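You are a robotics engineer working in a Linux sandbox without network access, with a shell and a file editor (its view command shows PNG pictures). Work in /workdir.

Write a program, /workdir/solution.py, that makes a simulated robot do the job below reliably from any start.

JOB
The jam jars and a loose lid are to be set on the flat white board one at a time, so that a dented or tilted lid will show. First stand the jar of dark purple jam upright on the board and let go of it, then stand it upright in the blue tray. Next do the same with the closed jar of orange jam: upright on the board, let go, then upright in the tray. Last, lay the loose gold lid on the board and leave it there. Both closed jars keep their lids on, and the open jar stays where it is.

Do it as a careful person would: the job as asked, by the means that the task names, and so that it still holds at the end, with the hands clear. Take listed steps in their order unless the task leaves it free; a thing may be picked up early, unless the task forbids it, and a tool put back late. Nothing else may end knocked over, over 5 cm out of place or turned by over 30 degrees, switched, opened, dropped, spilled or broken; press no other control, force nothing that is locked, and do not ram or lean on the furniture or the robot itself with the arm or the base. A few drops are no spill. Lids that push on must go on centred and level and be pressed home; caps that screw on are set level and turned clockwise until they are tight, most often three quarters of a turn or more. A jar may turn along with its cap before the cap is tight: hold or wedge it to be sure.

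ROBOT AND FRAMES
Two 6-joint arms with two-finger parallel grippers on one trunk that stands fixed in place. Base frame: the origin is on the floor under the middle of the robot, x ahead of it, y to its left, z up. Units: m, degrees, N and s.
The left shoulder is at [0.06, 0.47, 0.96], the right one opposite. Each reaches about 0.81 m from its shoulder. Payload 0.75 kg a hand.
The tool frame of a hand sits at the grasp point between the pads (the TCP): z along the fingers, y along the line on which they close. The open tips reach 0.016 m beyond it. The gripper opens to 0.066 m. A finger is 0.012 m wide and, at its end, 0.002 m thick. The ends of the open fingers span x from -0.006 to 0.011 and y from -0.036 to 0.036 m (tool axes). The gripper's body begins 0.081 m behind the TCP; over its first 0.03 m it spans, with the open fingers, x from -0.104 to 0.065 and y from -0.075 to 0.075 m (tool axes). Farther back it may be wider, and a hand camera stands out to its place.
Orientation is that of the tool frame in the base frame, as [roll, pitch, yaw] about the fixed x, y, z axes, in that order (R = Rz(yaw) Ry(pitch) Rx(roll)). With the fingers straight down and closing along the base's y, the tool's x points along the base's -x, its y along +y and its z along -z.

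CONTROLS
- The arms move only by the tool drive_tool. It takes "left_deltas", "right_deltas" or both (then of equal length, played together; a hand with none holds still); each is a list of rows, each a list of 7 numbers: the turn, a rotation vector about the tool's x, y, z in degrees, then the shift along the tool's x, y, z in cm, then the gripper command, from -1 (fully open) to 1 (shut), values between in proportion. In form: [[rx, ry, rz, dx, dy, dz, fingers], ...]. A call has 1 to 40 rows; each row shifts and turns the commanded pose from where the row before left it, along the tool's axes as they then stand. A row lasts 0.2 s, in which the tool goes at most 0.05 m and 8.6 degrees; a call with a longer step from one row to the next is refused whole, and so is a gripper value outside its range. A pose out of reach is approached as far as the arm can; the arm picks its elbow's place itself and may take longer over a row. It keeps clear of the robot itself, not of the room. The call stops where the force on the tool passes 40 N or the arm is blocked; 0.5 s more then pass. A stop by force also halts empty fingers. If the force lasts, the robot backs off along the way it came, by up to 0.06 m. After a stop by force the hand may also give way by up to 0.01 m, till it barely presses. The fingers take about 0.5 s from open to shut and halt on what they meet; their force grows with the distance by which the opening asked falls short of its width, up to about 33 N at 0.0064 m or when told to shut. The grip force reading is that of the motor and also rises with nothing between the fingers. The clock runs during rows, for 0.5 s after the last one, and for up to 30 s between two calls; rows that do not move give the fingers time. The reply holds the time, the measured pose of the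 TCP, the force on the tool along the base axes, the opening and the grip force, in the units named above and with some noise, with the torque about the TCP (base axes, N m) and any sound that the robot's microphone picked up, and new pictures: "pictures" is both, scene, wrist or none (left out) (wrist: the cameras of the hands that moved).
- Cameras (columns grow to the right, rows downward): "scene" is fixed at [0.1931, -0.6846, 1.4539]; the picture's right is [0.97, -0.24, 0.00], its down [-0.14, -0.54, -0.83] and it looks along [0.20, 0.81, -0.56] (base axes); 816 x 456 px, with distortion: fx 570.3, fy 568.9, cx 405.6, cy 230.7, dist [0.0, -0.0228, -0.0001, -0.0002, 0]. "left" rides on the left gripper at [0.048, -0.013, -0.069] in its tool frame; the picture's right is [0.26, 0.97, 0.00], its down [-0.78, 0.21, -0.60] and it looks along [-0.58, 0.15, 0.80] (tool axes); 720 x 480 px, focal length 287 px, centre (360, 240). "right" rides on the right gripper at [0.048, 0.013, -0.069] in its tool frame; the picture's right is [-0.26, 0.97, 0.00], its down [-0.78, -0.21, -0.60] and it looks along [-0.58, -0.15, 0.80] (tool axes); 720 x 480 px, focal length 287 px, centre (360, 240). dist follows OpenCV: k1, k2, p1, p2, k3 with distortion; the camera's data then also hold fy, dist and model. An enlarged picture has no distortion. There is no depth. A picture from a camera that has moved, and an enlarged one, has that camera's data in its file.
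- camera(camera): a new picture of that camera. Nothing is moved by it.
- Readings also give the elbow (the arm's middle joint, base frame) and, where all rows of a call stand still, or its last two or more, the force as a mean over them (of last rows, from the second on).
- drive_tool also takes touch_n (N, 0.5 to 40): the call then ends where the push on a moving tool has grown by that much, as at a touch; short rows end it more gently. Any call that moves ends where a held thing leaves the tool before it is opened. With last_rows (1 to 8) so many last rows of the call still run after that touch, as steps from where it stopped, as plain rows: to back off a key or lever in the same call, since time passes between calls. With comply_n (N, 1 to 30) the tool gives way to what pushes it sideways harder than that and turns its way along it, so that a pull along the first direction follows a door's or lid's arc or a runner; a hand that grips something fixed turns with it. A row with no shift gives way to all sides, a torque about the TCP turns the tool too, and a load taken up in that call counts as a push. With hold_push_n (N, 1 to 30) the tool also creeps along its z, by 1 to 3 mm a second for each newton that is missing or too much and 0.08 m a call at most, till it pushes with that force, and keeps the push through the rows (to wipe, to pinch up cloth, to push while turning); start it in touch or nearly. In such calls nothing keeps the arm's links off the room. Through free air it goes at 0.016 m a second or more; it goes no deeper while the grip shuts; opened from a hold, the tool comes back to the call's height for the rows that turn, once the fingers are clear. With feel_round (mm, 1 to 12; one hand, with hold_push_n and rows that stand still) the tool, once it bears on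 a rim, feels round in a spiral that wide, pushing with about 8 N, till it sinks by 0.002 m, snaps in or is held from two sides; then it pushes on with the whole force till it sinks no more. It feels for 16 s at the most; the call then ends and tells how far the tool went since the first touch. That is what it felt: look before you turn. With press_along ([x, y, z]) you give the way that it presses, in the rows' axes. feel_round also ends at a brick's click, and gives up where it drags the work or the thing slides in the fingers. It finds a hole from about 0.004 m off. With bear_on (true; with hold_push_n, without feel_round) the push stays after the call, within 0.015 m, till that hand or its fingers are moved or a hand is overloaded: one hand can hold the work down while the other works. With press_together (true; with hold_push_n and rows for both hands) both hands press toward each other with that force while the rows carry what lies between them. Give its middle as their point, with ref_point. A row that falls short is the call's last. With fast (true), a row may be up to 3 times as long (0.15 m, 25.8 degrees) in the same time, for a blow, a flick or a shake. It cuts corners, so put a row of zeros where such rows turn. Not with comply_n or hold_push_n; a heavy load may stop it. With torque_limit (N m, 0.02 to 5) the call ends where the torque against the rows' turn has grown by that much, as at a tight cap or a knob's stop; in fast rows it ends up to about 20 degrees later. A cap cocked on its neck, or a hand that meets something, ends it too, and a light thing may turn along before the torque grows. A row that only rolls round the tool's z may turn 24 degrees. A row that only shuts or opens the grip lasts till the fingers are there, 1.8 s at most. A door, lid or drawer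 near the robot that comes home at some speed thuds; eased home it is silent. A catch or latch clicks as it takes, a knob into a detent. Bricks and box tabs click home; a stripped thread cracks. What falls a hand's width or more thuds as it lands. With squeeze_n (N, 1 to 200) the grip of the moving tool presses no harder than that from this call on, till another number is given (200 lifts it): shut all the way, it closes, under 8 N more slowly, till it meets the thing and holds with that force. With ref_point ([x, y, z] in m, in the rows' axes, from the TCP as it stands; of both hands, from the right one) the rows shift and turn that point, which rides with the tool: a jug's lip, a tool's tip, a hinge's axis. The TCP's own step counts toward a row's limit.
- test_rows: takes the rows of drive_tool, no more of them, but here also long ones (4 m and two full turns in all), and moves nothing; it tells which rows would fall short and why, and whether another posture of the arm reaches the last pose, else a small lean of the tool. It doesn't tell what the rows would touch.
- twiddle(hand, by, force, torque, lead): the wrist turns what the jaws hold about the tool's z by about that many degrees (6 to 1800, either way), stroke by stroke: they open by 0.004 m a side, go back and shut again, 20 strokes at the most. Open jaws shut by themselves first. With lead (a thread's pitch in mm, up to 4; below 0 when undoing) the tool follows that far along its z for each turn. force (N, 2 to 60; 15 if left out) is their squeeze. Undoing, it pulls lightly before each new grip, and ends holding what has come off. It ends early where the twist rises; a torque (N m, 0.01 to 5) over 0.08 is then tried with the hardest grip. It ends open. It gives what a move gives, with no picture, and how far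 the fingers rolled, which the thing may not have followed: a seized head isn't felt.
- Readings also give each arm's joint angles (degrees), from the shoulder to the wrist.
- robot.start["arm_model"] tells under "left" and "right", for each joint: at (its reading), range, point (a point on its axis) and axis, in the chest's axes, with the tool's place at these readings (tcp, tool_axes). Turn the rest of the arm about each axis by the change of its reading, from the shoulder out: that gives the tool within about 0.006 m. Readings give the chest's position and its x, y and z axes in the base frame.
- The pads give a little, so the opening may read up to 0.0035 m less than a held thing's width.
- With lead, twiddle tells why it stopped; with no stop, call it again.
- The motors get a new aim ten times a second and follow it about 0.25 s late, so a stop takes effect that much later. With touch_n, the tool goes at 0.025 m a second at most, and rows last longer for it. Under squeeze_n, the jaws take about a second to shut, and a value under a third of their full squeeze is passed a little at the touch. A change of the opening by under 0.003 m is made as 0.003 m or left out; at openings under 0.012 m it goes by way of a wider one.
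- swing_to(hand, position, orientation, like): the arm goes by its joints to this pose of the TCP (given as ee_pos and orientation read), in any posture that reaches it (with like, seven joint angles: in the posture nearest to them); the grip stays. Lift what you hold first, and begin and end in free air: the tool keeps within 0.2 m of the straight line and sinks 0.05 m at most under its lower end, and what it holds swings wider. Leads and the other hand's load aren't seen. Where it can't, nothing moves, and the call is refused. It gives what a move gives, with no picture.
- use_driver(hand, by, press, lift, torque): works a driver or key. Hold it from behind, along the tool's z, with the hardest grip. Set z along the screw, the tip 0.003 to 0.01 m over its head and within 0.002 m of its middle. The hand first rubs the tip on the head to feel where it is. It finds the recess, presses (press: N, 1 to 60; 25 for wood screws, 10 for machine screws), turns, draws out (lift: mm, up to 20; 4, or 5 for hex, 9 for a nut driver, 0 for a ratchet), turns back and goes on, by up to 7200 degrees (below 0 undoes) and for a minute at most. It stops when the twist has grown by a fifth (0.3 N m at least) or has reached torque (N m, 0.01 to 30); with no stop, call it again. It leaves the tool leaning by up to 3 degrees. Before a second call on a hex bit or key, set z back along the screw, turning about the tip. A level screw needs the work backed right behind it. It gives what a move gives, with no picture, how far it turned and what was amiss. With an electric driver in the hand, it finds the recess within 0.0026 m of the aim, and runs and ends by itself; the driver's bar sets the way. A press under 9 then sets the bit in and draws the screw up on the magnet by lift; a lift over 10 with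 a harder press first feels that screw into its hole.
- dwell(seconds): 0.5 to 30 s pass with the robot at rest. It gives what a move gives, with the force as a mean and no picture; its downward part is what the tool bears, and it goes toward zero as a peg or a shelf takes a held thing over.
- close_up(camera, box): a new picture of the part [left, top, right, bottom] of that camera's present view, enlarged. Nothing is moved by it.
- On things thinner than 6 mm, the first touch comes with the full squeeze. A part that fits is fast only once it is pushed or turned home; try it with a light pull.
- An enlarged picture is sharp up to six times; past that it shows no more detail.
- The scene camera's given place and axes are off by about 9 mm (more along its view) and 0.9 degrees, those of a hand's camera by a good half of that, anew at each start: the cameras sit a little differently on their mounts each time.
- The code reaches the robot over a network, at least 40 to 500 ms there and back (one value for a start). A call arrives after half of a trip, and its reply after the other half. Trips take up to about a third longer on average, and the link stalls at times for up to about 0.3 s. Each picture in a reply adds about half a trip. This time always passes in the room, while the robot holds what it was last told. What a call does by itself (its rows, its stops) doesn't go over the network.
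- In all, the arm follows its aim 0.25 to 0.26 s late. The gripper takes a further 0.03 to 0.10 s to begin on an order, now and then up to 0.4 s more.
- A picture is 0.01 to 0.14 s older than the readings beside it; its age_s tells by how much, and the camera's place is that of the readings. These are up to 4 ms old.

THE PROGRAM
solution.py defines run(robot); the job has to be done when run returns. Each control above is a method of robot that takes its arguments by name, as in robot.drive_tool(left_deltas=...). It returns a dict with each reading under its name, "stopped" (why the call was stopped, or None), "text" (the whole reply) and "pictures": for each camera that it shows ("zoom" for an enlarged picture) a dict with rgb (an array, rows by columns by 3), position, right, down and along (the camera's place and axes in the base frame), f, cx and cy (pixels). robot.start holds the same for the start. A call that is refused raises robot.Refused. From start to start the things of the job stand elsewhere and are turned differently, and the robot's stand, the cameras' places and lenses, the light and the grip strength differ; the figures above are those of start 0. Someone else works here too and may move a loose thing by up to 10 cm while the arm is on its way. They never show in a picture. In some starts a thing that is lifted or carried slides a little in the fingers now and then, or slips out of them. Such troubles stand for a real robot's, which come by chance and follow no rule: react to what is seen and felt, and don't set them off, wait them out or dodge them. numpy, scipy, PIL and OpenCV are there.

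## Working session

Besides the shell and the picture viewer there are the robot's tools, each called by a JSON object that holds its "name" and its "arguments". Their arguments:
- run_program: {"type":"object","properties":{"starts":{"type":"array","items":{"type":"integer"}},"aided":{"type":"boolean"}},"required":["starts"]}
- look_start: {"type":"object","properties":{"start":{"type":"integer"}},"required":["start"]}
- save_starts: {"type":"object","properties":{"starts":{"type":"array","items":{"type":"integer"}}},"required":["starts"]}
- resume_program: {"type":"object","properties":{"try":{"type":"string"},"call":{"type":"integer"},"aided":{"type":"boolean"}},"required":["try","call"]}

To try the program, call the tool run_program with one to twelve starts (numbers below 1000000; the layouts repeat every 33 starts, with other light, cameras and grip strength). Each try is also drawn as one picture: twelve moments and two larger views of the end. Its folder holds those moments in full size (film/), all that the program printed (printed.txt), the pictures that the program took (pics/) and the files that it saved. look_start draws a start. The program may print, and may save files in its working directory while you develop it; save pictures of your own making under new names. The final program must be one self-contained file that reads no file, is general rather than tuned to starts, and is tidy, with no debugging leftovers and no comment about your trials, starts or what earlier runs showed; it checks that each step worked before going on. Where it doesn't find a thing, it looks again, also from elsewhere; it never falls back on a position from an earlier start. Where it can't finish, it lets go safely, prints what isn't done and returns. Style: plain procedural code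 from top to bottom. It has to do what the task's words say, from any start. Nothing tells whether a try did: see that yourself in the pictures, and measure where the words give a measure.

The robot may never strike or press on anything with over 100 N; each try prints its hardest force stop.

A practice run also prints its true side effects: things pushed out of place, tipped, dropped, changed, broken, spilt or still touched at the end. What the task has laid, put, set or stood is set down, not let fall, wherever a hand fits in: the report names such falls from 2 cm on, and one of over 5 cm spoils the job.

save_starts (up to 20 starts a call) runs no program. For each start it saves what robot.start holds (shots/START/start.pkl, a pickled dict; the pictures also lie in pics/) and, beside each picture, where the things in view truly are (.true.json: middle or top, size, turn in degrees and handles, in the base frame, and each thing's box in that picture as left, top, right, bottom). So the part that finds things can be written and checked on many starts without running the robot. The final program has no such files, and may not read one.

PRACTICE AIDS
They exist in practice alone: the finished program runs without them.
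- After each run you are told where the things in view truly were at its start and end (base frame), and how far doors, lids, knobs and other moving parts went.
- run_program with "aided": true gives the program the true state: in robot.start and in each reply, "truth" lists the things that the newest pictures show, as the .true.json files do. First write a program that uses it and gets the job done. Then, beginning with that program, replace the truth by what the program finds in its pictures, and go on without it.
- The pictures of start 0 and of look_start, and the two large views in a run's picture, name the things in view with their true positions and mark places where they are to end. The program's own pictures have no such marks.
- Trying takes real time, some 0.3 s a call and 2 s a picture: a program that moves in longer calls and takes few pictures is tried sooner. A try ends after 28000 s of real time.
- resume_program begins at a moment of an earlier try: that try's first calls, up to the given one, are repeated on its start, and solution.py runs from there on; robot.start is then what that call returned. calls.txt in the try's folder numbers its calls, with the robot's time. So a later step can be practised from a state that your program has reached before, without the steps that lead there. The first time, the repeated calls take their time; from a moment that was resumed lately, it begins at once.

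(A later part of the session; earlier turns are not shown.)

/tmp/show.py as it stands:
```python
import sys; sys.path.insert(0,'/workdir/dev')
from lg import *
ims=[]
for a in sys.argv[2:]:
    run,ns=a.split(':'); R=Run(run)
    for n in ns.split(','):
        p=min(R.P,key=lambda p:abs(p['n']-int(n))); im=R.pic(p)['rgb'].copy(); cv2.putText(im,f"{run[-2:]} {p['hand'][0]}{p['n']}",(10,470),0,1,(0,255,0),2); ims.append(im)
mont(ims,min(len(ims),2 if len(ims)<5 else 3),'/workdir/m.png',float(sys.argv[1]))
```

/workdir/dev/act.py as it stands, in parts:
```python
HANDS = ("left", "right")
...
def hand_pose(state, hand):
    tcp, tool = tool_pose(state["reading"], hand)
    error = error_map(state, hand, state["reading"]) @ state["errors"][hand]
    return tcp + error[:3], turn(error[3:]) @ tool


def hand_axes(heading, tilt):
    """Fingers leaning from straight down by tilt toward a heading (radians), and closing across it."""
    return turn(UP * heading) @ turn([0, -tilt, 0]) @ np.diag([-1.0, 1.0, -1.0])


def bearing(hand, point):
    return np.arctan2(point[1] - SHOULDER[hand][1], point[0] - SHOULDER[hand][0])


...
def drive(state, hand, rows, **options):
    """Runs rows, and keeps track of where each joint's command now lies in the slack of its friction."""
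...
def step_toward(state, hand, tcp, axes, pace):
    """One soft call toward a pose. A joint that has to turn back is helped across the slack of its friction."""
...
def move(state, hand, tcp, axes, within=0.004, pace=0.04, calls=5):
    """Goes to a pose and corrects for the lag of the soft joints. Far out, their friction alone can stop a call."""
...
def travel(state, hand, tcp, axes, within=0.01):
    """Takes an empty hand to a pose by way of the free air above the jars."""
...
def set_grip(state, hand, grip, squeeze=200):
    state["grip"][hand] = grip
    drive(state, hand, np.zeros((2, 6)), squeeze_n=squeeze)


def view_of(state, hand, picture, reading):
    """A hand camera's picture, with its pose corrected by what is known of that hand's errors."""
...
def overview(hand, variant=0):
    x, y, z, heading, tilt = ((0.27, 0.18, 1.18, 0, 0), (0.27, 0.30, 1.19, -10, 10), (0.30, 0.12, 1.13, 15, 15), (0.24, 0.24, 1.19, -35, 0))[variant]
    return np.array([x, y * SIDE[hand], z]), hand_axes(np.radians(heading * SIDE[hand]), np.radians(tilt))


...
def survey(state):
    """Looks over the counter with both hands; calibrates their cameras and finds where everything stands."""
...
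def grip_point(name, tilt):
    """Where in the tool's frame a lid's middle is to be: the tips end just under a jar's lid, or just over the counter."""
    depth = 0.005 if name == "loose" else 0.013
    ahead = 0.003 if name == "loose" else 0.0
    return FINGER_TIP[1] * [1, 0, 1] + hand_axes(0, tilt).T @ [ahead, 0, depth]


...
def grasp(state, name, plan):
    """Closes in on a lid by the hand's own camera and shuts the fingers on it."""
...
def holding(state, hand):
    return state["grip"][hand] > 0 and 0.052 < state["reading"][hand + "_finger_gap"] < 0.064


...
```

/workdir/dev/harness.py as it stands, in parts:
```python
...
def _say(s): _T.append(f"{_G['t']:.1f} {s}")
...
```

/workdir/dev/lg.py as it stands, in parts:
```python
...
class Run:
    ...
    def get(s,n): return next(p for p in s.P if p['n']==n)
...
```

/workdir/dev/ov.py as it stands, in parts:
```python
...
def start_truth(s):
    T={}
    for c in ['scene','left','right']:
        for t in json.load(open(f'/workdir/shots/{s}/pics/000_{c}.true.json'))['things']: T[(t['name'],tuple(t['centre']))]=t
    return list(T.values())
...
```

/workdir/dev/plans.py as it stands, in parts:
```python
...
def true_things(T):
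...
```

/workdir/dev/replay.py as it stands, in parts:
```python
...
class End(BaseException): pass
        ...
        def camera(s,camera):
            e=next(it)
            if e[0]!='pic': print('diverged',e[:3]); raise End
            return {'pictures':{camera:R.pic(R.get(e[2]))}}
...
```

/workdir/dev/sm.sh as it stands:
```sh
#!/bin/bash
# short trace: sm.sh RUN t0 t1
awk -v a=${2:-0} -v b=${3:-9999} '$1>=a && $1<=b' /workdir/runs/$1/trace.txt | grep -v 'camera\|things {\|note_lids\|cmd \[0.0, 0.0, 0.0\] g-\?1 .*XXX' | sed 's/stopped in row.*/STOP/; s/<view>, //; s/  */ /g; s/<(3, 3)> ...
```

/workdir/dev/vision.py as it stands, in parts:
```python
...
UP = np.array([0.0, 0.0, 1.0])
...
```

```bash
cd /workdir; grep -n "left the tool" runs/008_*/trace.txt | cut -c1-300; for r in 16 18; do t=$(grep "left the tool" runs/008_start$r/trace.txt | head -1 | cut -d' ' -f1); t0=$(python3 -c "print($t-22)"); t1=$(python3 -c "print($t+3)"); echo == $r; W=190 dev/sm.sh 008_start$r $t0 $t1 | grep -v 'goal_in_view\|cmd \[0.0,0.0,0.0\]\|nearest_lid'; done; ls runs/008_start16 runs/008_start16/film
```

```text
runs/008_start16/trace.txt:407:256.5       #254 r cmd [-9.5, 32.2, 4.3] g1 at [0.4288, -0.1003, 0.9906] F [1.1, 0.8, 1.9] q [11, 96, 3, 36] gap 0.0 25.8 stopped in row 4 (right hand): the held thing left the tool; the commanded pose is now the measured one 
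runs/008_start18/trace.txt:245:202.2       #156 l cmd [42.1, 6.9, -0.5] g1 at [0.4532, 0.1068, 1.006] F [-0.8, 1.8, -0.1] q [8, 106, -34, 15] gap 0.0 18.1 stopped in row 4 (left hand): the held thing left the tool; the commanded pose is now the measured one 
== 16
234.8 #232 r cmd [-6.3,-2.9,-2.3] g-1 at [0.4311,-0.1789,0.9511] F [9.9,6.0,2.2] q [6,111,2,28] gap 0.066 0.1 
236.0 #233 r cmd [5.6,2.5,13.6] g-1 at [0.4334,-0.1769,0.9551] F [-2.0,-0.9,-9.2] q [6,111,3,28] gap 0.066 0.1 
238.6 #236 r cmd [11.1,6.6,-17.9] g-1 at [0.4443,-0.1705,0.9514] F [-11.6,-9.0,0.3] q [8,108,3,28] gap 0.066 0.0 
241.2 grasp -> None
241.2 TRUTH 
241.2 >> deliver (,orange,board,{hand:right,tilt:0.5585,heading:0.6588})
241.2 >> carry_to (,orange,{hand:right,tilt:0.5585,heading:0.6588},[0.4004,-0.0221,0.955],0.9209,board)
242.0 lid_in_hand (,right,orange,0.5585) -> [0.0025,-0.0,0.0045]
244.2 #242 r cmd [0.9,1.8,45.5] g1 at [0.4431,-0.1704,0.969] F [0.0,1.3,-16.4] q [8,105,3,34] gap 0.0601 32.9 
245.2 #243 r cmd [-0.2,0.8,11.2] g1 at [0.4449,-0.1692,0.9833] F [15.5,10.3,-7.2] q [6,105,3,33] gap 0.0601 33.0 
246.1 lid_in_hand (,right,orange,0.5585) -> [0.0033,-0.0,0.0029]
249.8 #248 r cmd [-7.8,35.0,-14.1] g1 at [0.4365,-0.1359,0.9887] F [-14.3,-11.0,-8.6] q [8,101,2,34] gap 0.0601 32.2 
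250.6 #249 r cmd [-1.7,0.5,-8.9] g1 at [0.4358,-0.1345,0.9803] F [-7.1,-7.1,-2.7] q [9,101,2,34] gap 0.0601 32.9 
251.4 lid_in_hand (,right,orange,0.5585) -> [0.0029,-0.0,0.0041]
256.5 #254 r cmd [-9.5,32.2,4.3] g1 at [0.4288,-0.1003,0.9906] F [1.1,0.8,1.9] q [11,96,3,36] gap 0.0 25.8 STOP
256.5 !! carry_to Trouble('the right hand was stopped')
256.5 !! deliver Trouble('the right hand was stopped')
256.5 >> recover (,orange,{hand:right,tilt:0.5585,heading:0.7207})
== 18
182.6 #139 l cmd [11.0,-8.5,-3.5] g-1 at [0.3695,0.1,0.9592] F [-8.3,9.9,1.2] q [5,120,-72,14] gap 0.066 0.0 
185.9 grasp -> None
185.9 TRUTH 
185.9 >> deliver (,purple,tray,{hand:left,tilt:0.9076,heading:-0.6326})
185.9 >> carry_to (,purple,{hand:left,tilt:0.9076,heading:-0.6326},[0.6208,0.1357,0.943],-0.5375,tray)
187.0 lid_in_hand (,left,purple,0.9076) -> [0.0007,-0.0,0.0074]
189.8 #145 l cmd [2.3,-1.4,54.7] g1 at [0.3713,0.1008,0.9877] F [2.8,2.0,-12.8] q [2,117,-49,18] gap 0.0601 22.9 
190.8 #146 l cmd [0.2,-2.3,13.6] g1 at [0.3725,0.0986,1.0017] F [3.6,-2.9,-10.4] q [1,116,-54,18] gap 0.0601 23.3 
191.8 lid_in_hand (,left,purple,0.9076) -> [0.0005,-0.0,0.0071]
196.0 #151 l cmd [40.0,4.9,-18.3] g1 at [0.4095,0.1031,1.0006] F [-9.9,12.6,-5.0] q [4,112,-44,15] gap 0.0601 23.3 
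197.0 lid_in_hand (,left,purple,0.9076) -> [0.0005,-0.0,0.007]
202.2 #156 l cmd [42.1,6.9,-0.5] g1 at [0.4532,0.1068,1.006] F [-0.8,1.8,-0.1] q [8,106,-34,15] gap 0.0 18.1 STOP
202.2 !! carry_to Trouble('the left hand was stopped')
202.2 !! deliver Trouble('the left hand was stopped')
202.2 >> recover (,purple,{hand:left,tilt:0.9076,heading:-0.6035})
203.8 recover -> None
203.8 TRUTH 
203.8 >> search (,purple)
runs/008_start16:
calls.txt
film
film.png
log.pkl
pics
printed.txt
solution.py
trace.txt

runs/008_start16/film:
00_0s.png
01_34s.png
02_62s.png
03_97s.png
04_123s.png
05_173s.png
06_214s.png
07_297s.png
08_369s.png
09_507s.png
10_593s.png
11_662s.png
```

```bash
cd /workdir; python3 /tmp/show.py 0.6 008_start16:252,257,262 008_start18:154,159,164
```

```text
(no output)
```

View /workdir/m.png

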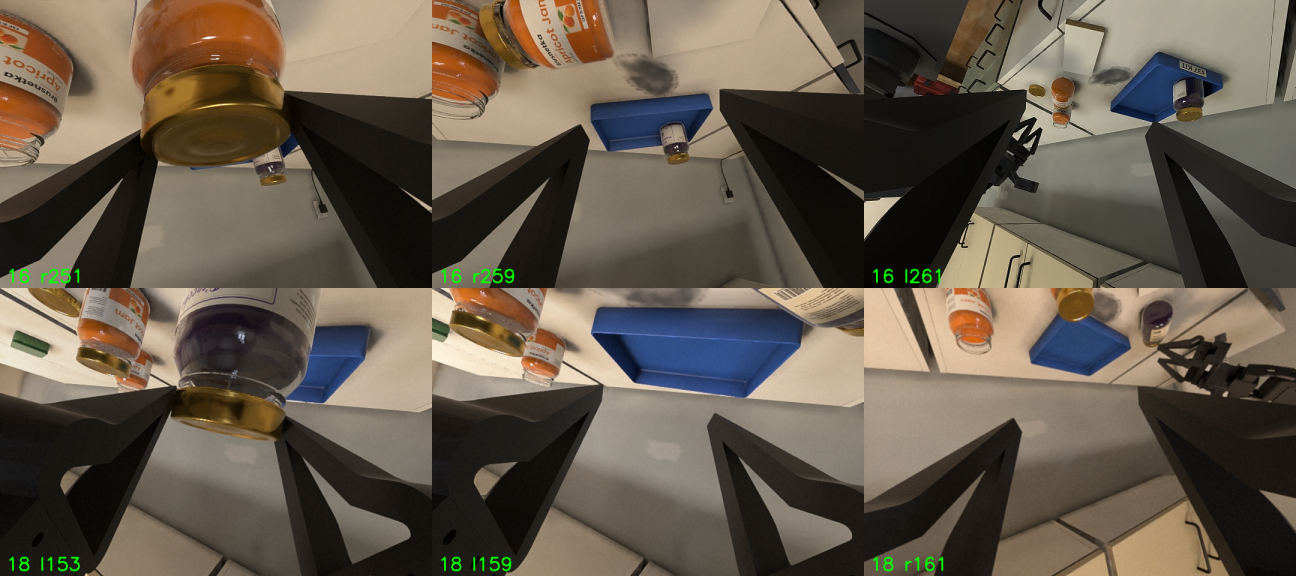

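```bash
cd /workdir; python3 -c "
import pickle,json,glob,numpy as np
s=pickle.load(open('shots/0/start.pkl','rb'))
for h in('left','right'):
    m=s['arm_model'][h]; print(h,m['range']); print(np.round(m['axis'],2).tolist()); print(m['at'])
f=sorted(glob.glob('shots/0/**/*.true.json',recursive=True)); print(f); print(open(f[-1]).read()[:2500])
"; cat dev/lag.py | head -16; cat dev/plans.py; cat dev/ov.py | head -60; cat runs/008_start16/printed.txt | tail -5
```

```text
left [[-175.0, 175.0], [-104.0, 70.0], [0.0, 0.0], [2.0, 178.0], [-175.0, 175.0], [-105.0, 126.0], [-175.0, 175.0]]
[[0.0, 0.0, -1.0], [0.78, 0.63, 0.0], [0.0, 0.0, 0.0], [0.78, 0.63, 0.0], [-0.63, 0.77, -0.07], [0.78, 0.63, -0.0], [0.01, -0.01, 1.0]]
[50.95, 11.99, 0.0, 73.9, 0.0, 94.95, 50.88]
right [[-175.0, 175.0], [-104.0, 70.0], [0.0, 0.0], [2.0, 178.0], [-175.0, 175.0], [-105.0, 126.0], [-175.0, 175.0]]
[[0.0, 0.0, 1.0], [-0.86, 0.5, 0.0], [0.0, 0.0, 0.0], [-0.86, 0.5, 0.0], [0.49, 0.84, 0.22], [-0.86, 0.51, -0.0], [-0.0, -0.01, -1.0]]
[59.69, 9.33, 0.0, 68.13, -0.13, 103.12, 59.58]
['shots/0/pics/000_left.true.json', 'shots/0/pics/000_right.true.json', 'shots/0/pics/000_scene.true.json']
{"time_s": 0.0, "things": [{"name": "blueberry jam jar", "centre": [0.32, 0.224, 0.891], "size": [0.072, 0.072, 0.103], "yaw": -178.0, "tilt": 0, "foot_top_z": [0.839, 0.942], "box": [332, 199, 372, 243]}, {"name": "melamine offcut", "centre": [0.38, 0.05, 0.847], "size": [0.144, 0.083, 0.016], "yaw": 90.0, "tilt": 0, "foot_top_z": [0.839, 0.855], "box": [374, 250, 442, 316]}, {"name": "hardware kit tray", "centre": [0.575, 0.097, 0.859], "size": [0.2, 0.26, 0.04], "yaw": 159.0, "tilt": 0, "foot_top_z": [0.839, 0.879], "box": [443, 196, 568, 302]}, {"name": "apricot jam jar", "centre": [0.483, -0.132, 0.891], "size":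 [0.072, 0.072, 0.103], "yaw": -18.0, "tilt": 0, "foot_top_z": [0.839, 0.942], "box": [480, 301, 534, 366]}, {"name": "lid", "centre": [0.39, -0.22, 0.847], "size": [0.061, 0.061, 0.014], "yaw": 90.0, "tilt": 0, "foot_top_z": [0.84, 0.854], "box": [441, 384, 487, 427]}, {"name": "lid", "centre": [0.32, 0.224, 0.939], "size": [0.061, 0.061, 0.014], "yaw": -179.0, "tilt": 0, "foot_top_z": [0.932, 0.946], "box": [344, 193, 364, 201]}, {"name": "lid", "centre": [0.483, -0.132, 0.939], "size": [0.061, 0.061, 0.014], "yaw": -18.0, "tilt": 0, "foot_top_z": [0.932, 0.946], "box": [488, 282, 532, 317]}, {"name": "apricot jam jar", "centre": [0.557, -0.255, 0.891], "size": [0.072, 0.072, 0.103], "yaw": 164.0, "tilt": 0, "foot_top_z": [0.839, 0.942], "box": [562, 335, 629, 425]}]}
import sys; sys.path.insert(0,'/workdir/dev')
from lg import *
np.set_printoptions(linewidth=220,suppress=True)
JJ=[0,1,3,4,5,6]
def fk(model,q):
    P=np.vstack([model['point'],model['tcp']]); A=np.array(model['axis'],float); T=np.array(model['tool_axes']).T
    for k,a in enumerate(np.radians(np.subtract(q,model['at']))):
        S=turn(A[k]*a); P[k+1:]=(P[k+1:]-P[k])@S.T+P[k]; A[k+1:]=A[k+1:]@S.T; T=S@T
    return P[-1]+[0,0,.9602],T,np.c_[np.cross(A,P[-1]-P[:-1]),A].T
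def lags(run):
    R=Run(run); st=pickle.load(open(f'/workdir/shots/{R.start}/start.pkl','rb')); rows=pickle.load(open(R.d+'/rows.pkl','rb')); out={}
    for h in HANDS:
        m=st['arm_model'][h]; p,T=tool_pose(st,h); L=[]; q0=np.array(st[h+'_joint angles'])
        for hh,n,rw,rd in rows:
            if hh!=h: continue
            for r in rw: p=p+T@r[3:6]/100; T=T@turn(np.radians(r[:3]))
import sys; sys.path.insert(0,'/workdir/dev')
from lg import *
def true_things(T):
    th={}
    jars=[t for t in T if 'jar' in t['name']]; lids=[t for t in T if t['name']=='lid']
    for t in T:
        if t['name'][:3]=='mel': th['board']=np.r_[t['centre'][:2],np.radians(t['yaw'])]
        if t['name'][:3]=='har': th['tray']=np.r_[t['centre'][:2],np.radians(t['yaw'])]
    for j in jars:
        closed=any(np.hypot(*np.subtract(l['centre'],j['centre'])[:2])<.01 and l['centre'][2]>.9 for l in lids)
        th['purple' if j['name'][:4]=='blue' else 'orange' if closed else 'open']=np.r_[j['centre'][:2],COUNTER_Z+JAR_LID_Z]
    for l in lids:
        if l['centre'][2]<.9: th['loose']=np.r_[l['centre'][:2],COUNTER_Z+.0075]
    return th
def desc(state,hand,name,c,heading,tilt):
    ax=hand_axes(heading,tilt); p=c-ax@grip_point(name,tilt); d,a=wrist_bend(hand,p,ax)
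    return f"{stretch(hand,p+UP*.04,ax)*1000:.0f}/{np.degrees(d):.0f},{np.degrees(a):.0f}"
if __name__=='__main__':
  import time; t0=time.time()
  for s in (map(int,sys.argv[1:]) if len(sys.argv)>1 else range(20)):
    st={'things':true_things(start_truth(s))}; out=[]
    for name,goal in [("purple","board"),("purple","tray"),("orange","board"),("orange","tray"),("loose","board")]:
        try:
            pl=plan_transfer(st,name,goal); h,t=pl['hand'],pl['tilt']
            _,end,cost,eh=min([(e,c,*stance(st,h,name,c,t,0.05)) for e,c in goal_centres(st,name,goal)],key=lambda o:o[0]+o[2])
            r=route(st,name,pl,st['things'][name],end,eh)
            out.append(f"{h[0]}{np.degrees(t):.0f} {desc(st,h,name,st['things'][name],pl['heading'],t)}>{desc(st,h,name,end,eh,t)} h{(r[0][0][2]-COUNTER_Z-HEIGHT[name])*1000:.0f}")
            st['things'][name]=end
        except Trouble as e: out.append('FAIL '+str(e)); break
    print(s,' | '.join(out))
  print(time.time()-t0)
import numpy as np, cv2, pickle, json
from scipy.spatial.transform import Rotation as Rot
def camR(p): 
    M=np.array([p['right'],p['down'],p['along']],float); u,s,vt=np.linalg.svd(M); return u@vt
def proj(p,X,R=None,c=None):
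    R=camR(p) if R is None else R; c=np.array(p['position']) if c is None else c
    q=(np.asarray(X)-c)@R.T; z=np.maximum(q[...,2],1e-3); x=q[...,0]/z;y=q[...,1]/z
    if 'dist' in p:
        k1,k2,p1,p2,k3=p['dist']; r2=x*x+y*y; d=1+k1*r2+k2*r2**2+k3*r2**3
        x,y=x*d+2*p1*x*y+p2*(r2+2*x*x),y*d+p1*(r2+2*y*y)+2*p2*x*y
    return np.stack([p['f']*x+p['cx'],p.get('fy',p['f'])*y+p['cy']],-1)
def rect(c,sx,sy,yaw,z):
    a=np.radians(yaw);u=np.array([np.cos(a),np.sin(a)]);v=np.array([-u[1],u[0]])
    return np.array([[*(np.array(c[:2])+u*i*sx/2+v*j*sy/2),z] for i,j in((1,1),(-1,1),(-1,-1),(1,-1))])
def circ(c,r,z,n=48):
    t=np.linspace(0,2*np.pi,n,endpoint=False); return np.stack([c[0]+r*np.cos(t),c[1]+r*np.sin(t),z+0*t],1)
def outlines(truth):
    L=[]
    for t in truth:
        if 'size' not in t: continue
        n=t['name'];c=t['centre'];z0,z1=t['foot_top_z']
        if n[:3] in('mel','har'): L.append(rect(c,*t['size'][:2],t['yaw'],z1))
        elif n=='lid': L+= [circ(c,0.0305,z1),circ(c,0.0305,z0)]
        elif 'jar' in n: L.append(circ(c,0.036,z0))
    return L
def draw(p,L,R=None,c=None,col=(0,255,0),im=None):
    im=p['rgb'].copy() if im is None else im
    for X in L:
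        u=proj(p,X,R,c)
        if np.abs(u).max()<5000: cv2.polylines(im,[np.round((u-0.5)*16).astype(np.int32)],True,col,1,cv2.LINE_AA,4)
    return im
def mont(ims,cols,out,sc=1):
    h=max(i.shape[0] for i in ims);w=max(i.shape[1] for i in ims)
    W=np.zeros((h*((len(ims)+cols-1)//cols),w*cols,3),np.uint8)
    for k,i in enumerate(ims):
        if i.ndim==2: i=np.dstack([i]*3)
        W[h*(k//cols):h*(k//cols)+i.shape[0],w*(k%cols):w*(k%cols)+i.shape[1]]=i
    if sc!=1: W=cv2.resize(W,None,fx=sc,fy=sc,interpolation=cv2.INTER_AREA if sc<1 else cv2.INTER_CUBIC)
    cv2.imwrite(out,W[...,::-1])
def start_truth(s):
    T={}
    for c in ['scene','left','right']:
        for t in json.load(open(f'/workdir/shots/{s}/pics/000_{c}.true.json'))['things']: T[(t['name'],tuple(t['centre']))]=t
    return list(T.values())
import glob
def pics(run='003',starts=None):
    for f in sorted(glob.glob(f'/workdir/runs/{run}_start*/log.pkl')):
        s=int(f.split('start')[1].split('/')[0])
        if starts and s not in starts: continue
        log=pickle.load(open(f,'rb'))
        for tag,r in log:
            if tag=='pic' and r['hand']!='scene':
                r['start']=s; r['T']=log[0][1]['truth']; yield r
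Trying again: the orange lid was not found
Trying again: the orange lid was not found
Trying again: the orange lid was not found
Stopped: the orange lid could not be brought to the board
Not done: [('orange', 'board'), ('orange', 'tray'), ('loose', 'board')]
```

```bash
cd /workdir; python3 /tmp/show.py 0.6 008_start16:263,267,271,275,279,283 008_start18:165,169,173,177,181,185
```

```text
(no output)
```

View /workdir/m.png

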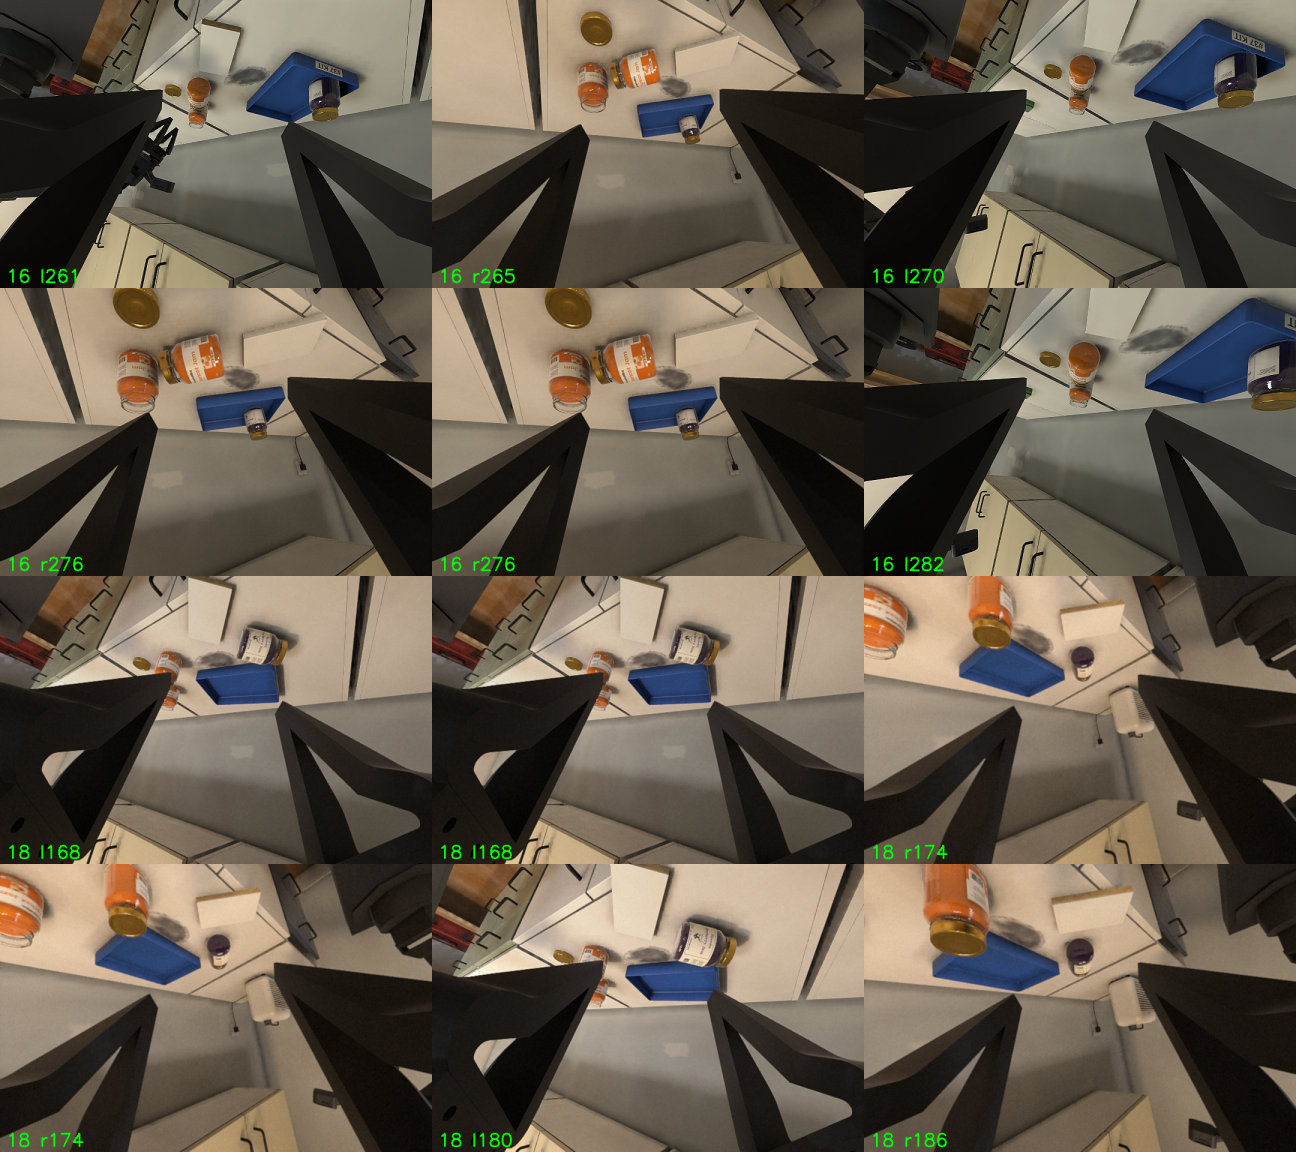

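```bash
cd /workdir; cp solution.py dev/sol_008.py; cp dev/act.py dev/act_008.py; cp dev/vision.py dev/vision_008.py
python3 - <<'E'
import pickle,sys
sys.path.insert(0,'dev')
from plans import *
tab={}
for s in range(20):
    st=pickle.load(open(f'shots/{s}/start.pkl','rb')); tab[s]=(st['left_ee_pos'],st['right_ee_pos'])
    W=true_things(start_truth(s)); print(s,{k:np.round(v[:2],2).tolist() for k,v in W.items()}, st['left_ee_pos'])
E
cat > dev/e4.py <<'E'

def _tr(state,hand,tag):
    r=state["robot"].camera(camera=hand); v=view_of(state,hand,r["pictures"][hand],state["reading"])
    T=r.get("truth") or []
    j=[t for t in T if t['name'][:3]=='blu']; l=[t for t in T if t['name']=='lid' and np.linalg.norm(np.array(t['centre'])-v['tcp'])<0.06]
    s=f"EXP {tag} hand tilt {np.degrees(np.arccos(-v['tool'][2,2])):.0f} gap {state['reading'][hand+'_finger_gap']} G {state['reading'][hand+'_grasp_force']} "
    if j: s+=f"jar tilt {j[0]['tilt']} low {j[0]['foot_top_z'][0]} "
    if l: s+=f"lid in tool {np.round(1000*v['tool'].T@(np.array(l[0]['centre'])-v['tcp']),1).tolist()}"
    _say(s); return j[0]['tilt'] if j else None

def run(robot):
    state = {"robot": robot, "reading": robot.start, "arms": robot.start["arm_model"], "things": {},
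             "grip": dict.fromkeys(HANDS, -1), "mount": dict.fromkeys(HANDS, np.zeros(3)),
             "errors": dict.fromkeys(HANDS, np.zeros(13)), "slack": dict.fromkeys(HANDS, np.zeros(7))}
    survey(state)
    hand,name="left","purple"; c=state["things"][name]
    mode=int(round(robot.start["left_ee_pos"][0]*1e4))%3
    _say(f"EXP mode {mode}")
    tilt=np.radians(44); plan={"hand":hand,"tilt":tilt,"heading":bearing(hand,c)}
    grasp(state,name,plan); _tr(state,hand,"grasped")
    held=grip_point(name,tilt); c=state["things"][name]+UP*0.03
    ax=hand_axes(plan["heading"],tilt); move(state,hand,c-ax@held,ax,pace=0.015); _tr(state,hand,"lifted")
    c=np.array([0.43,0.36,c[2]]); h=bearing(hand,c); ax=hand_axes(h,tilt); move(state,hand,c-ax@held,ax,pace=0.015); _tr(state,hand,"there")
    for t in (20,0,-20,-40):
        ax=hand_axes(h,np.radians(t)); move(state,hand,c-ax@held,ax,pace=0.015,calls=3); _tr(state,hand,f"turn {t}")
    if mode!=2:
        for n in (20,16,13,11,9,7.5,6,5,4):
            set_grip(state,hand,1,n); drive(state,hand,np.zeros((4,6)))
            t=_tr(state,hand,f"squeeze {n}")
            if not holding(state,hand) or t is None or t<(6,25)[mode]: break
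        if holding(state,hand):
            set_grip(state,hand,1,200); _tr(state,hand,"tight")
            for t in (-20,0,20,40):
                ax=hand_axes(h,np.radians(t)); move(state,hand,c-ax@held,ax,pace=0.015,calls=3); _tr(state,hand,f"turn back {t}")
    if holding(state,hand):
        for k in range(12):
            p,_=hand_pose(state,hand); step_toward(state,hand,p-UP*0.01,ax,0.005)
            r=state["robot"].camera(camera=hand); j=[t for t in r["truth"] if t['name'][:3]=='blu']
            if j and j[0]['foot_top_z'][0]<0.8415: break
        _tr(state,hand,"lowered")
    set_grip(state,hand,-1); _tr(state,hand,"opened")
    p,ax=hand_pose(state,hand)
    for d in (0.015,0.03,0.06,0.1):
        move(state,hand,p-ax[:,2]*d,ax,pace=0.015,calls=2); _tr(state,hand,f"back {d}")
    for v in (1,0,3):
        travel(state,hand,*overview(hand,v)); _tr(state,hand,f"over {v}")
E
cat dev/vision.py dev/act.py dev/e4.py dev/harness.py > solution.py; python3 -m py_compile solution.py; python3 -c "
import pickle
print({s:int(round(pickle.load(open(f'shots/{s}/start.pkl','rb'))['left_ee_pos'][0]*1e4))%3 for s in range(20)})"
```

```text
0 {'board': [0.38, 0.05], 'tray': [0.57, 0.1], 'purple': [0.32, 0.22], 'orange': [0.48, -0.13], 'open': [0.56, -0.26], 'loose': [0.39, -0.22]} [0.3226, 0.1463, 1.0629]
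1 {'board': [0.35, 0.08], 'tray': [0.6, 0.07], 'purple': [0.39, 0.27], 'orange': [0.36, -0.1], 'open': [0.54, -0.24], 'loose': [0.39, -0.22]} [0.311, 0.1693, 1.0635]
2 {'board': [0.44, 0.1], 'tray': [0.67, 0.05], 'purple': [0.44, 0.23], 'orange': [0.43, -0.09], 'open': [0.56, -0.22], 'loose': [0.44, -0.22]} [0.3114, 0.7332, 1.0538]
3 {'board': [0.35, 0.09], 'tray': [0.64, 0.09], 'purple': [0.38, 0.27], 'orange': [0.36, -0.06], 'open': [0.48, -0.2], 'loose': [0.39, -0.22]} [0.3859, 0.2657, 1.0643]
4 {'board': [0.34, 0.14], 'tray': [0.67, 0.22], 'purple': [0.41, 0.3], 'orange': [0.49, -0.03], 'open': [0.53, -0.14], 'loose': [0.39, -0.12]} [0.3582, 0.303, 1.0642]
5 {'board': [0.3, -0.03], 'tray': [0.55, -0.0], 'purple': [0.3, 0.09], 'orange': [0.31, -0.14], 'open': [0.46, -0.29], 'loose': [0.34, -0.27]} [0.2764, 0.0879, 1.0633]
6 {'board': [0.39, 0.11], 'tray': [0.62, 0.08], 'purple': [0.55, 0.25], 'orange': [0.43, -0.06], 'loose': [0.44, -0.17]} [0.3063, 0.1786, 1.0913]
7 {'board': [0.34, 0.14], 'tray': [0.63, 0.2], 'purple': [0.44, 0.27], 'orange': [0.48, -0.08], 'open': [0.62, -0.16], 'loose': [0.39, -0.12]} [0.2706, 0.229, 1.1591]
8 {'board': [0.29, -0.01], 'tray': [0.54, 0.06], 'purple': [0.35, 0.16], 'orange': [0.3, -0.16], 'open': [0.45, -0.29], 'loose': [0.34, -0.27]} [0.2812, 0.0715, 1.0996]
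9 {'board': [0.34, 0.06], 'tray': [0.62, 0.04], 'purple': [0.35, 0.24], 'orange': [0.36, -0.08], 'open': [0.48, -0.28], 'loose': [0.39, -0.22]} [0.3089, 0.1741, 1.1254]
10 {'board': [0.31, 0.06], 'tray': [0.55, 0.02], 'purple': [0.43, 0.27], 'orange': [0.32, -0.11], 'open': [0.58, -0.27], 'loose': [0.34, -0.22]} [0.2716, 0.1004, 1.0627]
11 {'board': [0.44, 0.12], 'tray': [0.64, 0.11], 'purple': [0.41, 0.28], 'orange': [0.4, -0.05], 'open': [0.64, -0.21], 'loose': [0.44, -0.17]} [0.3395, 0.245, 1.0641]
12 {'board': [0.34, 0.16], 'tray': [0.67, 0.13], 'purple': [0.41, 0.3], 'orange': [0.38, 0.02], 'open': [0.48, -0.15], 'loose': [0.39, -0.12]} [0.3274, 0.2607, 1.1122]
13 {'board': [0.34, 0.09], 'tray': [0.61, 0.15], 'purple': [0.32, 0.25], 'orange': [0.36, -0.06], 'open': [0.59, -0.21], 'loose': [0.39, -0.17]} [0.3513, 0.2276, 1.0637]
14 {'board': [0.34, 0.12], 'tray': [0.63, 0.13], 'purple': [0.5, 0.33], 'orange': [0.41, -0.04], 'open': [0.56, -0.17], 'loose': [0.39, -0.17]} [0.3308, 0.257, 1.0944]
15 {'board': [0.32, 0.1], 'tray': [0.56, 0.1], 'purple': [0.27, 0.25], 'orange': [0.31, -0.05], 'open': [0.56, -0.22], 'loose': [0.34, -0.17]} [0.2892, 0.2049, 1.1304]
16 {'board': [0.4, -0.02], 'tray': [0.66, 0.07], 'purple': [0.43, 0.22], 'orange': [0.45, -0.17], 'open': [0.56, -0.25], 'loose': [0.44, -0.27]} [0.2803, 0.0743, 1.0631]
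17 {'board': [0.33, 0.05], 'tray': [0.61, 0.15], 'purple': [0.34, 0.22], 'orange': [0.37, -0.09], 'open': [0.58, -0.26], 'loose': [0.39, -0.22]} [0.2649, 0.1192, 1.114]
18 {'board': [0.39, 0.11], 'tray': [0.66, 0.06], 'purple': [0.5, 0.28], 'orange': [0.46, -0.1], 'open': [0.6, -0.24], 'loose': [0.44, -0.22]} [0.3055, 0.7389, 1.0529]
19 {'board': [0.33, 0.09], 'tray': [0.57, 0.08], 'purple': [0.5, 0.28], 'orange': [0.4, -0.08], 'open': [0.64, -0.18], 'loose': [0.39, -0.17]} [0.3521, 0.2262, 1.0646]
{0: 1, 1: 2, 2: 0, 3: 1, 4: 0, 5: 1, 6: 0, 7: 0, 8: 1, 9: 2, 10: 1, 11: 2, 12: 1, 13: 0, 14: 2, 15: 0, 16: 1, 17: 0, 18: 1, 19: 2}
```

{"name": "run_program", "arguments": {"starts": [1,3,4,7,9,18], "aided": true}}

```text
start 1: the program ran to its end; ended at 111 s after 103 calls; force stops 0; side effects: none; picture: runs/009_start1/film.png
truly, at the start (base frame, m): blueberry jam jar middle [0.386, 0.269, 0.891], turned -12.0 degrees; melamine offcut middle [0.353, 0.079, 0.847], turned -76.0 degrees; hardware kit tray middle [0.597, 0.073, 0.859], turned 101.0 degrees; apricot jam jar middle [0.363, -0.105, 0.891], turned 162.0 degrees; lid middle [0.39, -0.22, 0.847], turned 90.0 degrees; lid middle [0.363, -0.105, 0.939], turned 162.0 degrees; lid middle [0.386, 0.269, 0.939], turned -12.0 degrees; apricot jam jar middle [0.54, -0.235, 0.891], turned -93.0 degrees
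truly, at the end (base frame, m): blueberry jam jar middle [0.388, 0.379, 0.891], turned 7.0 degrees; melamine offcut middle [0.353, 0.079, 0.847], turned -76.0 degrees; hardware kit tray middle [0.597, 0.073, 0.859], turned 101.0 degrees; apricot jam jar middle [0.363, -0.105, 0.891], turned 162.0 degrees; lid middle [0.39, -0.22, 0.847], turned 90.0 degrees; lid middle [0.388, 0.379, 0.939], turned 7.0 degrees; fan heater heat dial middle [0.53, 0.585, 1.073], turned to 0.0 degrees (shut 0.0, open 120.0); fan heater middle [0.53, 0.65, 0.965], turned -90.0 degrees; lid middle [0.363, -0.105, 0.939], turned 162.0 degrees; apricot jam jar middle [0.54, -0.235, 0.891], turned -93.0 degrees
truly, parts that move: fan heater heat dial turns from 0 (shut) to 120 (open) degrees: 0 at the start, 0 to 0 on the way, 0 at the end
Traceback (most recent call last):
  File "solution.py", line 1297, in run
    try: _run(_R(robot))
         ~~~~^^^^^^^^^^^
  File "solution.py", line 1244, in run
    move(state,hand,p-ax[:,2]*d,ax,pace=0.015,calls=2); _tr(state,hand,f"back {d}")
    ~~~~^^^^^^^^^^^^^^^^^^^^^^^^^^^^^^^^^^^^^^^^^^^^^^
  File "solution.py", line 573, in move
    raise Trouble(f"the {hand} hand did not get where it should")
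<run_path>.Trouble: the left hand did not get where it should

start 3: the program ran to its end; ended at 133 s after 128 calls; force stops 0; side effects: none; picture: runs/009_start3/film.png
truly, at the start (base frame, m): blueberry jam jar middle [0.383, 0.274, 0.891], turned -110.0 degrees; melamine offcut middle [0.35, 0.087, 0.847], turned 62.0 degrees; hardware kit tray middle [0.64, 0.091, 0.859], turned -19.0 degrees; apricot jam jar middle [0.364, -0.06, 0.891], turned -14.0 degrees; lid middle [0.39, -0.22, 0.847], turned 90.0 degrees; lid middle [0.383, 0.274, 0.939], turned -110.0 degrees; lid middle [0.364, -0.06, 0.939], turned -14.0 degrees; apricot jam jar middle [0.484, -0.205, 0.891], turned -77.0 degrees; fan heater middle [0.53, 0.65, 0.965], turned -90.0 degrees
truly, at the end (base frame, m): blueberry jam jar middle [0.484, 0.347, 0.891], turned -95.0 degrees; melamine offcut middle [0.35, 0.087, 0.847], turned 62.0 degrees; hardware kit tray middle [0.64, 0.091, 0.859], turned -19.0 degrees; apricot jam jar middle [0.364, -0.06, 0.891], turned -14.0 degrees; lid middle [0.39, -0.22, 0.847], turned 90.0 degrees; lid middle [0.364, -0.06, 0.939], turned -14.0 degrees; lid middle [0.484, 0.347, 0.939], turned -95.0 degrees; apricot jam jar middle [0.484, -0.205, 0.891], turned -77.0 degrees
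truly, parts that move: fan heater heat dial turns from 0 (shut) to 120 (open) degrees: 0 at the start, 0 to 0 on the way, 0 at the end

start 4: the program ran to its end; ended at 147 s after 140 calls; force stops 0; side effects: none; picture: runs/009_start4/film.png
truly, at the start (base frame, m): blueberry jam jar middle [0.413, 0.298, 0.891], turned 180.0 degrees; melamine offcut middle [0.343, 0.142, 0.847], turned -82.0 degrees; hardware kit tray middle [0.674, 0.215, 0.859], turned 176.0 degrees; apricot jam jar middle [0.494, -0.03, 0.891], turned 170.0 degrees; lid middle [0.39, -0.12, 0.847], turned 90.0 degrees; lid middle [0.413, 0.298, 0.939], turned 180.0 degrees; lid middle [0.494, -0.03, 0.939], turned 170.0 degrees; apricot jam jar middle [0.529, -0.145, 0.891], turned -68.0 degrees; fan heater heat dial middle [0.53, 0.685, 1.073], turned to 0.0 degrees (shut 0.0, open 120.0)
truly, at the end (base frame, m): blueberry jam jar middle [0.488, 0.34, 0.891], turned -169.0 degrees; melamine offcut middle [0.343, 0.142, 0.847], turned -82.0 degrees; hardware kit tray middle [0.674, 0.215, 0.859], turned 176.0 degrees; apricot jam jar middle [0.494, -0.03, 0.891], turned 170.0 degrees; lid middle [0.39, -0.12, 0.847], turned 90.0 degrees; lid middle [0.488, 0.34, 0.939], turned -169.0 degrees; cleaning sponge middle [0.46, -0.47, 0.856]; lid middle [0.494, -0.03, 0.939], turned 170.0 degrees; apricot jam jar middle [0.529, -0.145, 0.891], turned -68.0 degrees
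truly, parts that move: fan heater heat dial turns from 0 (shut) to 120 (open) degrees: 0 at the start, 0 to 0 on the way, 0 at the end

start 7: the program ran to its end; ended at 170 s after 146 calls; force stops 0; side effects: jam jar tipped; picture: runs/009_start7/film.png
truly, at the start (base frame, m): blueberry jam jar middle [0.443, 0.268, 0.891], turned -70.0 degrees; melamine offcut middle [0.339, 0.14, 0.847], turned -160.0 degrees; hardware kit tray middle [0.631, 0.197, 0.859], turned -172.0 degrees; apricot jam jar middle [0.478, -0.075, 0.891], turned 176.0 degrees; lid middle [0.39, -0.12, 0.847], turned 90.0 degrees; lid middle [0.478, -0.075, 0.939], turned 176.0 degrees; lid middle [0.443, 0.268, 0.939], turned -71.0 degrees; apricot jam jar middle [0.619, -0.156, 0.891], turned -29.0 degrees
truly, at the end (base frame, m): blueberry jam jar middle [0.412, 0.369, 0.875], turned -108.0 degrees; melamine offcut middle [0.339, 0.14, 0.847], turned -160.0 degrees; hardware kit tray middle [0.631, 0.197, 0.859], turned -172.0 degrees; apricot jam jar middle [0.478, -0.075, 0.891], turned 176.0 degrees; lid middle [0.39, -0.12, 0.847], turned 90.0 degrees; lid middle [0.366, 0.384, 0.876], turned -108.0 degrees; lid middle [0.478, -0.075, 0.939], turned 176.0 degrees; cleaning sponge middle [0.46, -0.47, 0.856]
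truly, parts that move: fan heater heat dial turns from 0 (shut) to 120 (open) degrees: 0 at the start, 0 to 0 on the way, 0 at the end

start 9: the program ran to its end; ended at 108 s after 97 calls; force stops 0; side effects: none; picture: runs/009_start9/film.png
truly, at the start (base frame, m): blueberry jam jar middle [0.354, 0.237, 0.891], turned 101.0 degrees; melamine offcut middle [0.339, 0.056, 0.847], turned 144.0 degrees; hardware kit tray middle [0.617, 0.038, 0.859], turned 50.0 degrees; apricot jam jar middle [0.361, -0.084, 0.891], turned -26.0 degrees; lid middle [0.39, -0.22, 0.847], turned 90.0 degrees; lid middle [0.361, -0.084, 0.939], turned -26.0 degrees; lid middle [0.354, 0.237, 0.939], turned 101.0 degrees; apricot jam jar middle [0.481, -0.277, 0.891], turned 67.0 degrees
truly, at the end (base frame, m): blueberry jam jar middle [0.401, 0.354, 0.891], turned 120.0 degrees; melamine offcut middle [0.339, 0.056, 0.847], turned 144.0 degrees; hardware kit tray middle [0.617, 0.038, 0.859], turned 50.0 degrees; apricot jam jar middle [0.361, -0.084, 0.891], turned -26.0 degrees; lid middle [0.39, -0.22, 0.847], turned 90.0 degrees; lid middle [0.401, 0.353, 0.939], turned 120.0 degrees; fan heater heat dial middle [0.53, 0.585, 1.073], turned to 0.0 degrees (shut 0.0, open 120.0); fan heater middle [0.53, 0.65, 0.965], turned -90.0 degrees; lid middle [0.361, -0.084, 0.939], turned -26.0 degrees; apricot jam jar middle [0.481, -0.277, 0.891], turned 67.0 degrees
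truly, parts that move: fan heater heat dial turns from 0 (shut) to 120 (open) degrees: 0 at the start, 0 to 0 on the way, 0 at the end
Traceback (most recent call last):
  File "solution.py", line 1297, in run
    try: _run(_R(robot))
         ~~~~^^^^^^^^^^^
  File "solution.py", line 1244, in run
    move(state,hand,p-ax[:,2]*d,ax,pace=0.015,calls=2); _tr(state,hand,f"back {d}")
    ~~~~^^^^^^^^^^^^^^^^^^^^^^^^^^^^^^^^^^^^^^^^^^^^^^
  File "solution.py", line 573, in move
    raise Trouble(f"the {hand} hand did not get where it should")
<run_path>.Trouble: the left hand did not get where it should

start 18: the program ran to its end; ended at 183 s after 143 calls; force stops 0; side effects: none; picture: runs/009_start18/film.png
truly, at the start (base frame, m): blueberry jam jar middle [0.495, 0.28, 0.891], turned -51.0 degrees; melamine offcut middle [0.387, 0.107, 0.847], turned -42.0 degrees; hardware kit tray middle [0.656, 0.056, 0.859], turned 174.0 degrees; apricot jam jar middle [0.465, -0.098, 0.891], turned 165.0 degrees; lid middle [0.44, -0.22, 0.847], turned 90.0 degrees; lid middle [0.465, -0.098, 0.939], turned 165.0 degrees; fan heater middle [0.58, 0.65, 0.965], turned -90.0 degrees; fan heater heat dial middle [0.58, 0.585, 1.073], turned to 0.0 degrees (shut 0.0, open 120.0); apricot jam jar middle [0.603, -0.238, 0.891], turned -115.0 degrees; lid middle [0.495, 0.28, 0.939], turned -51.0 degrees
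truly, at the end (base frame, m): blueberry jam jar middle [0.494, 0.344, 0.891], turned -43.0 degrees; melamine offcut middle [0.387, 0.107, 0.847], turned -42.0 degrees; hardware kit tray middle [0.656, 0.056, 0.859], turned 174.0 degrees; apricot jam jar middle [0.465, -0.098, 0.891], turned 165.0 degrees; lid middle [0.44, -0.22, 0.847], turned 90.0 degrees; lid middle [0.494, 0.344, 0.939], turned -43.0 degrees; lid middle [0.465, -0.098, 0.939], turned 165.0 degrees
truly, parts that move: fan heater heat dial turns from 0 (shut) to 120 (open) degrees: 0 at the start, 0 to 0 on the way, 0 at the end
```

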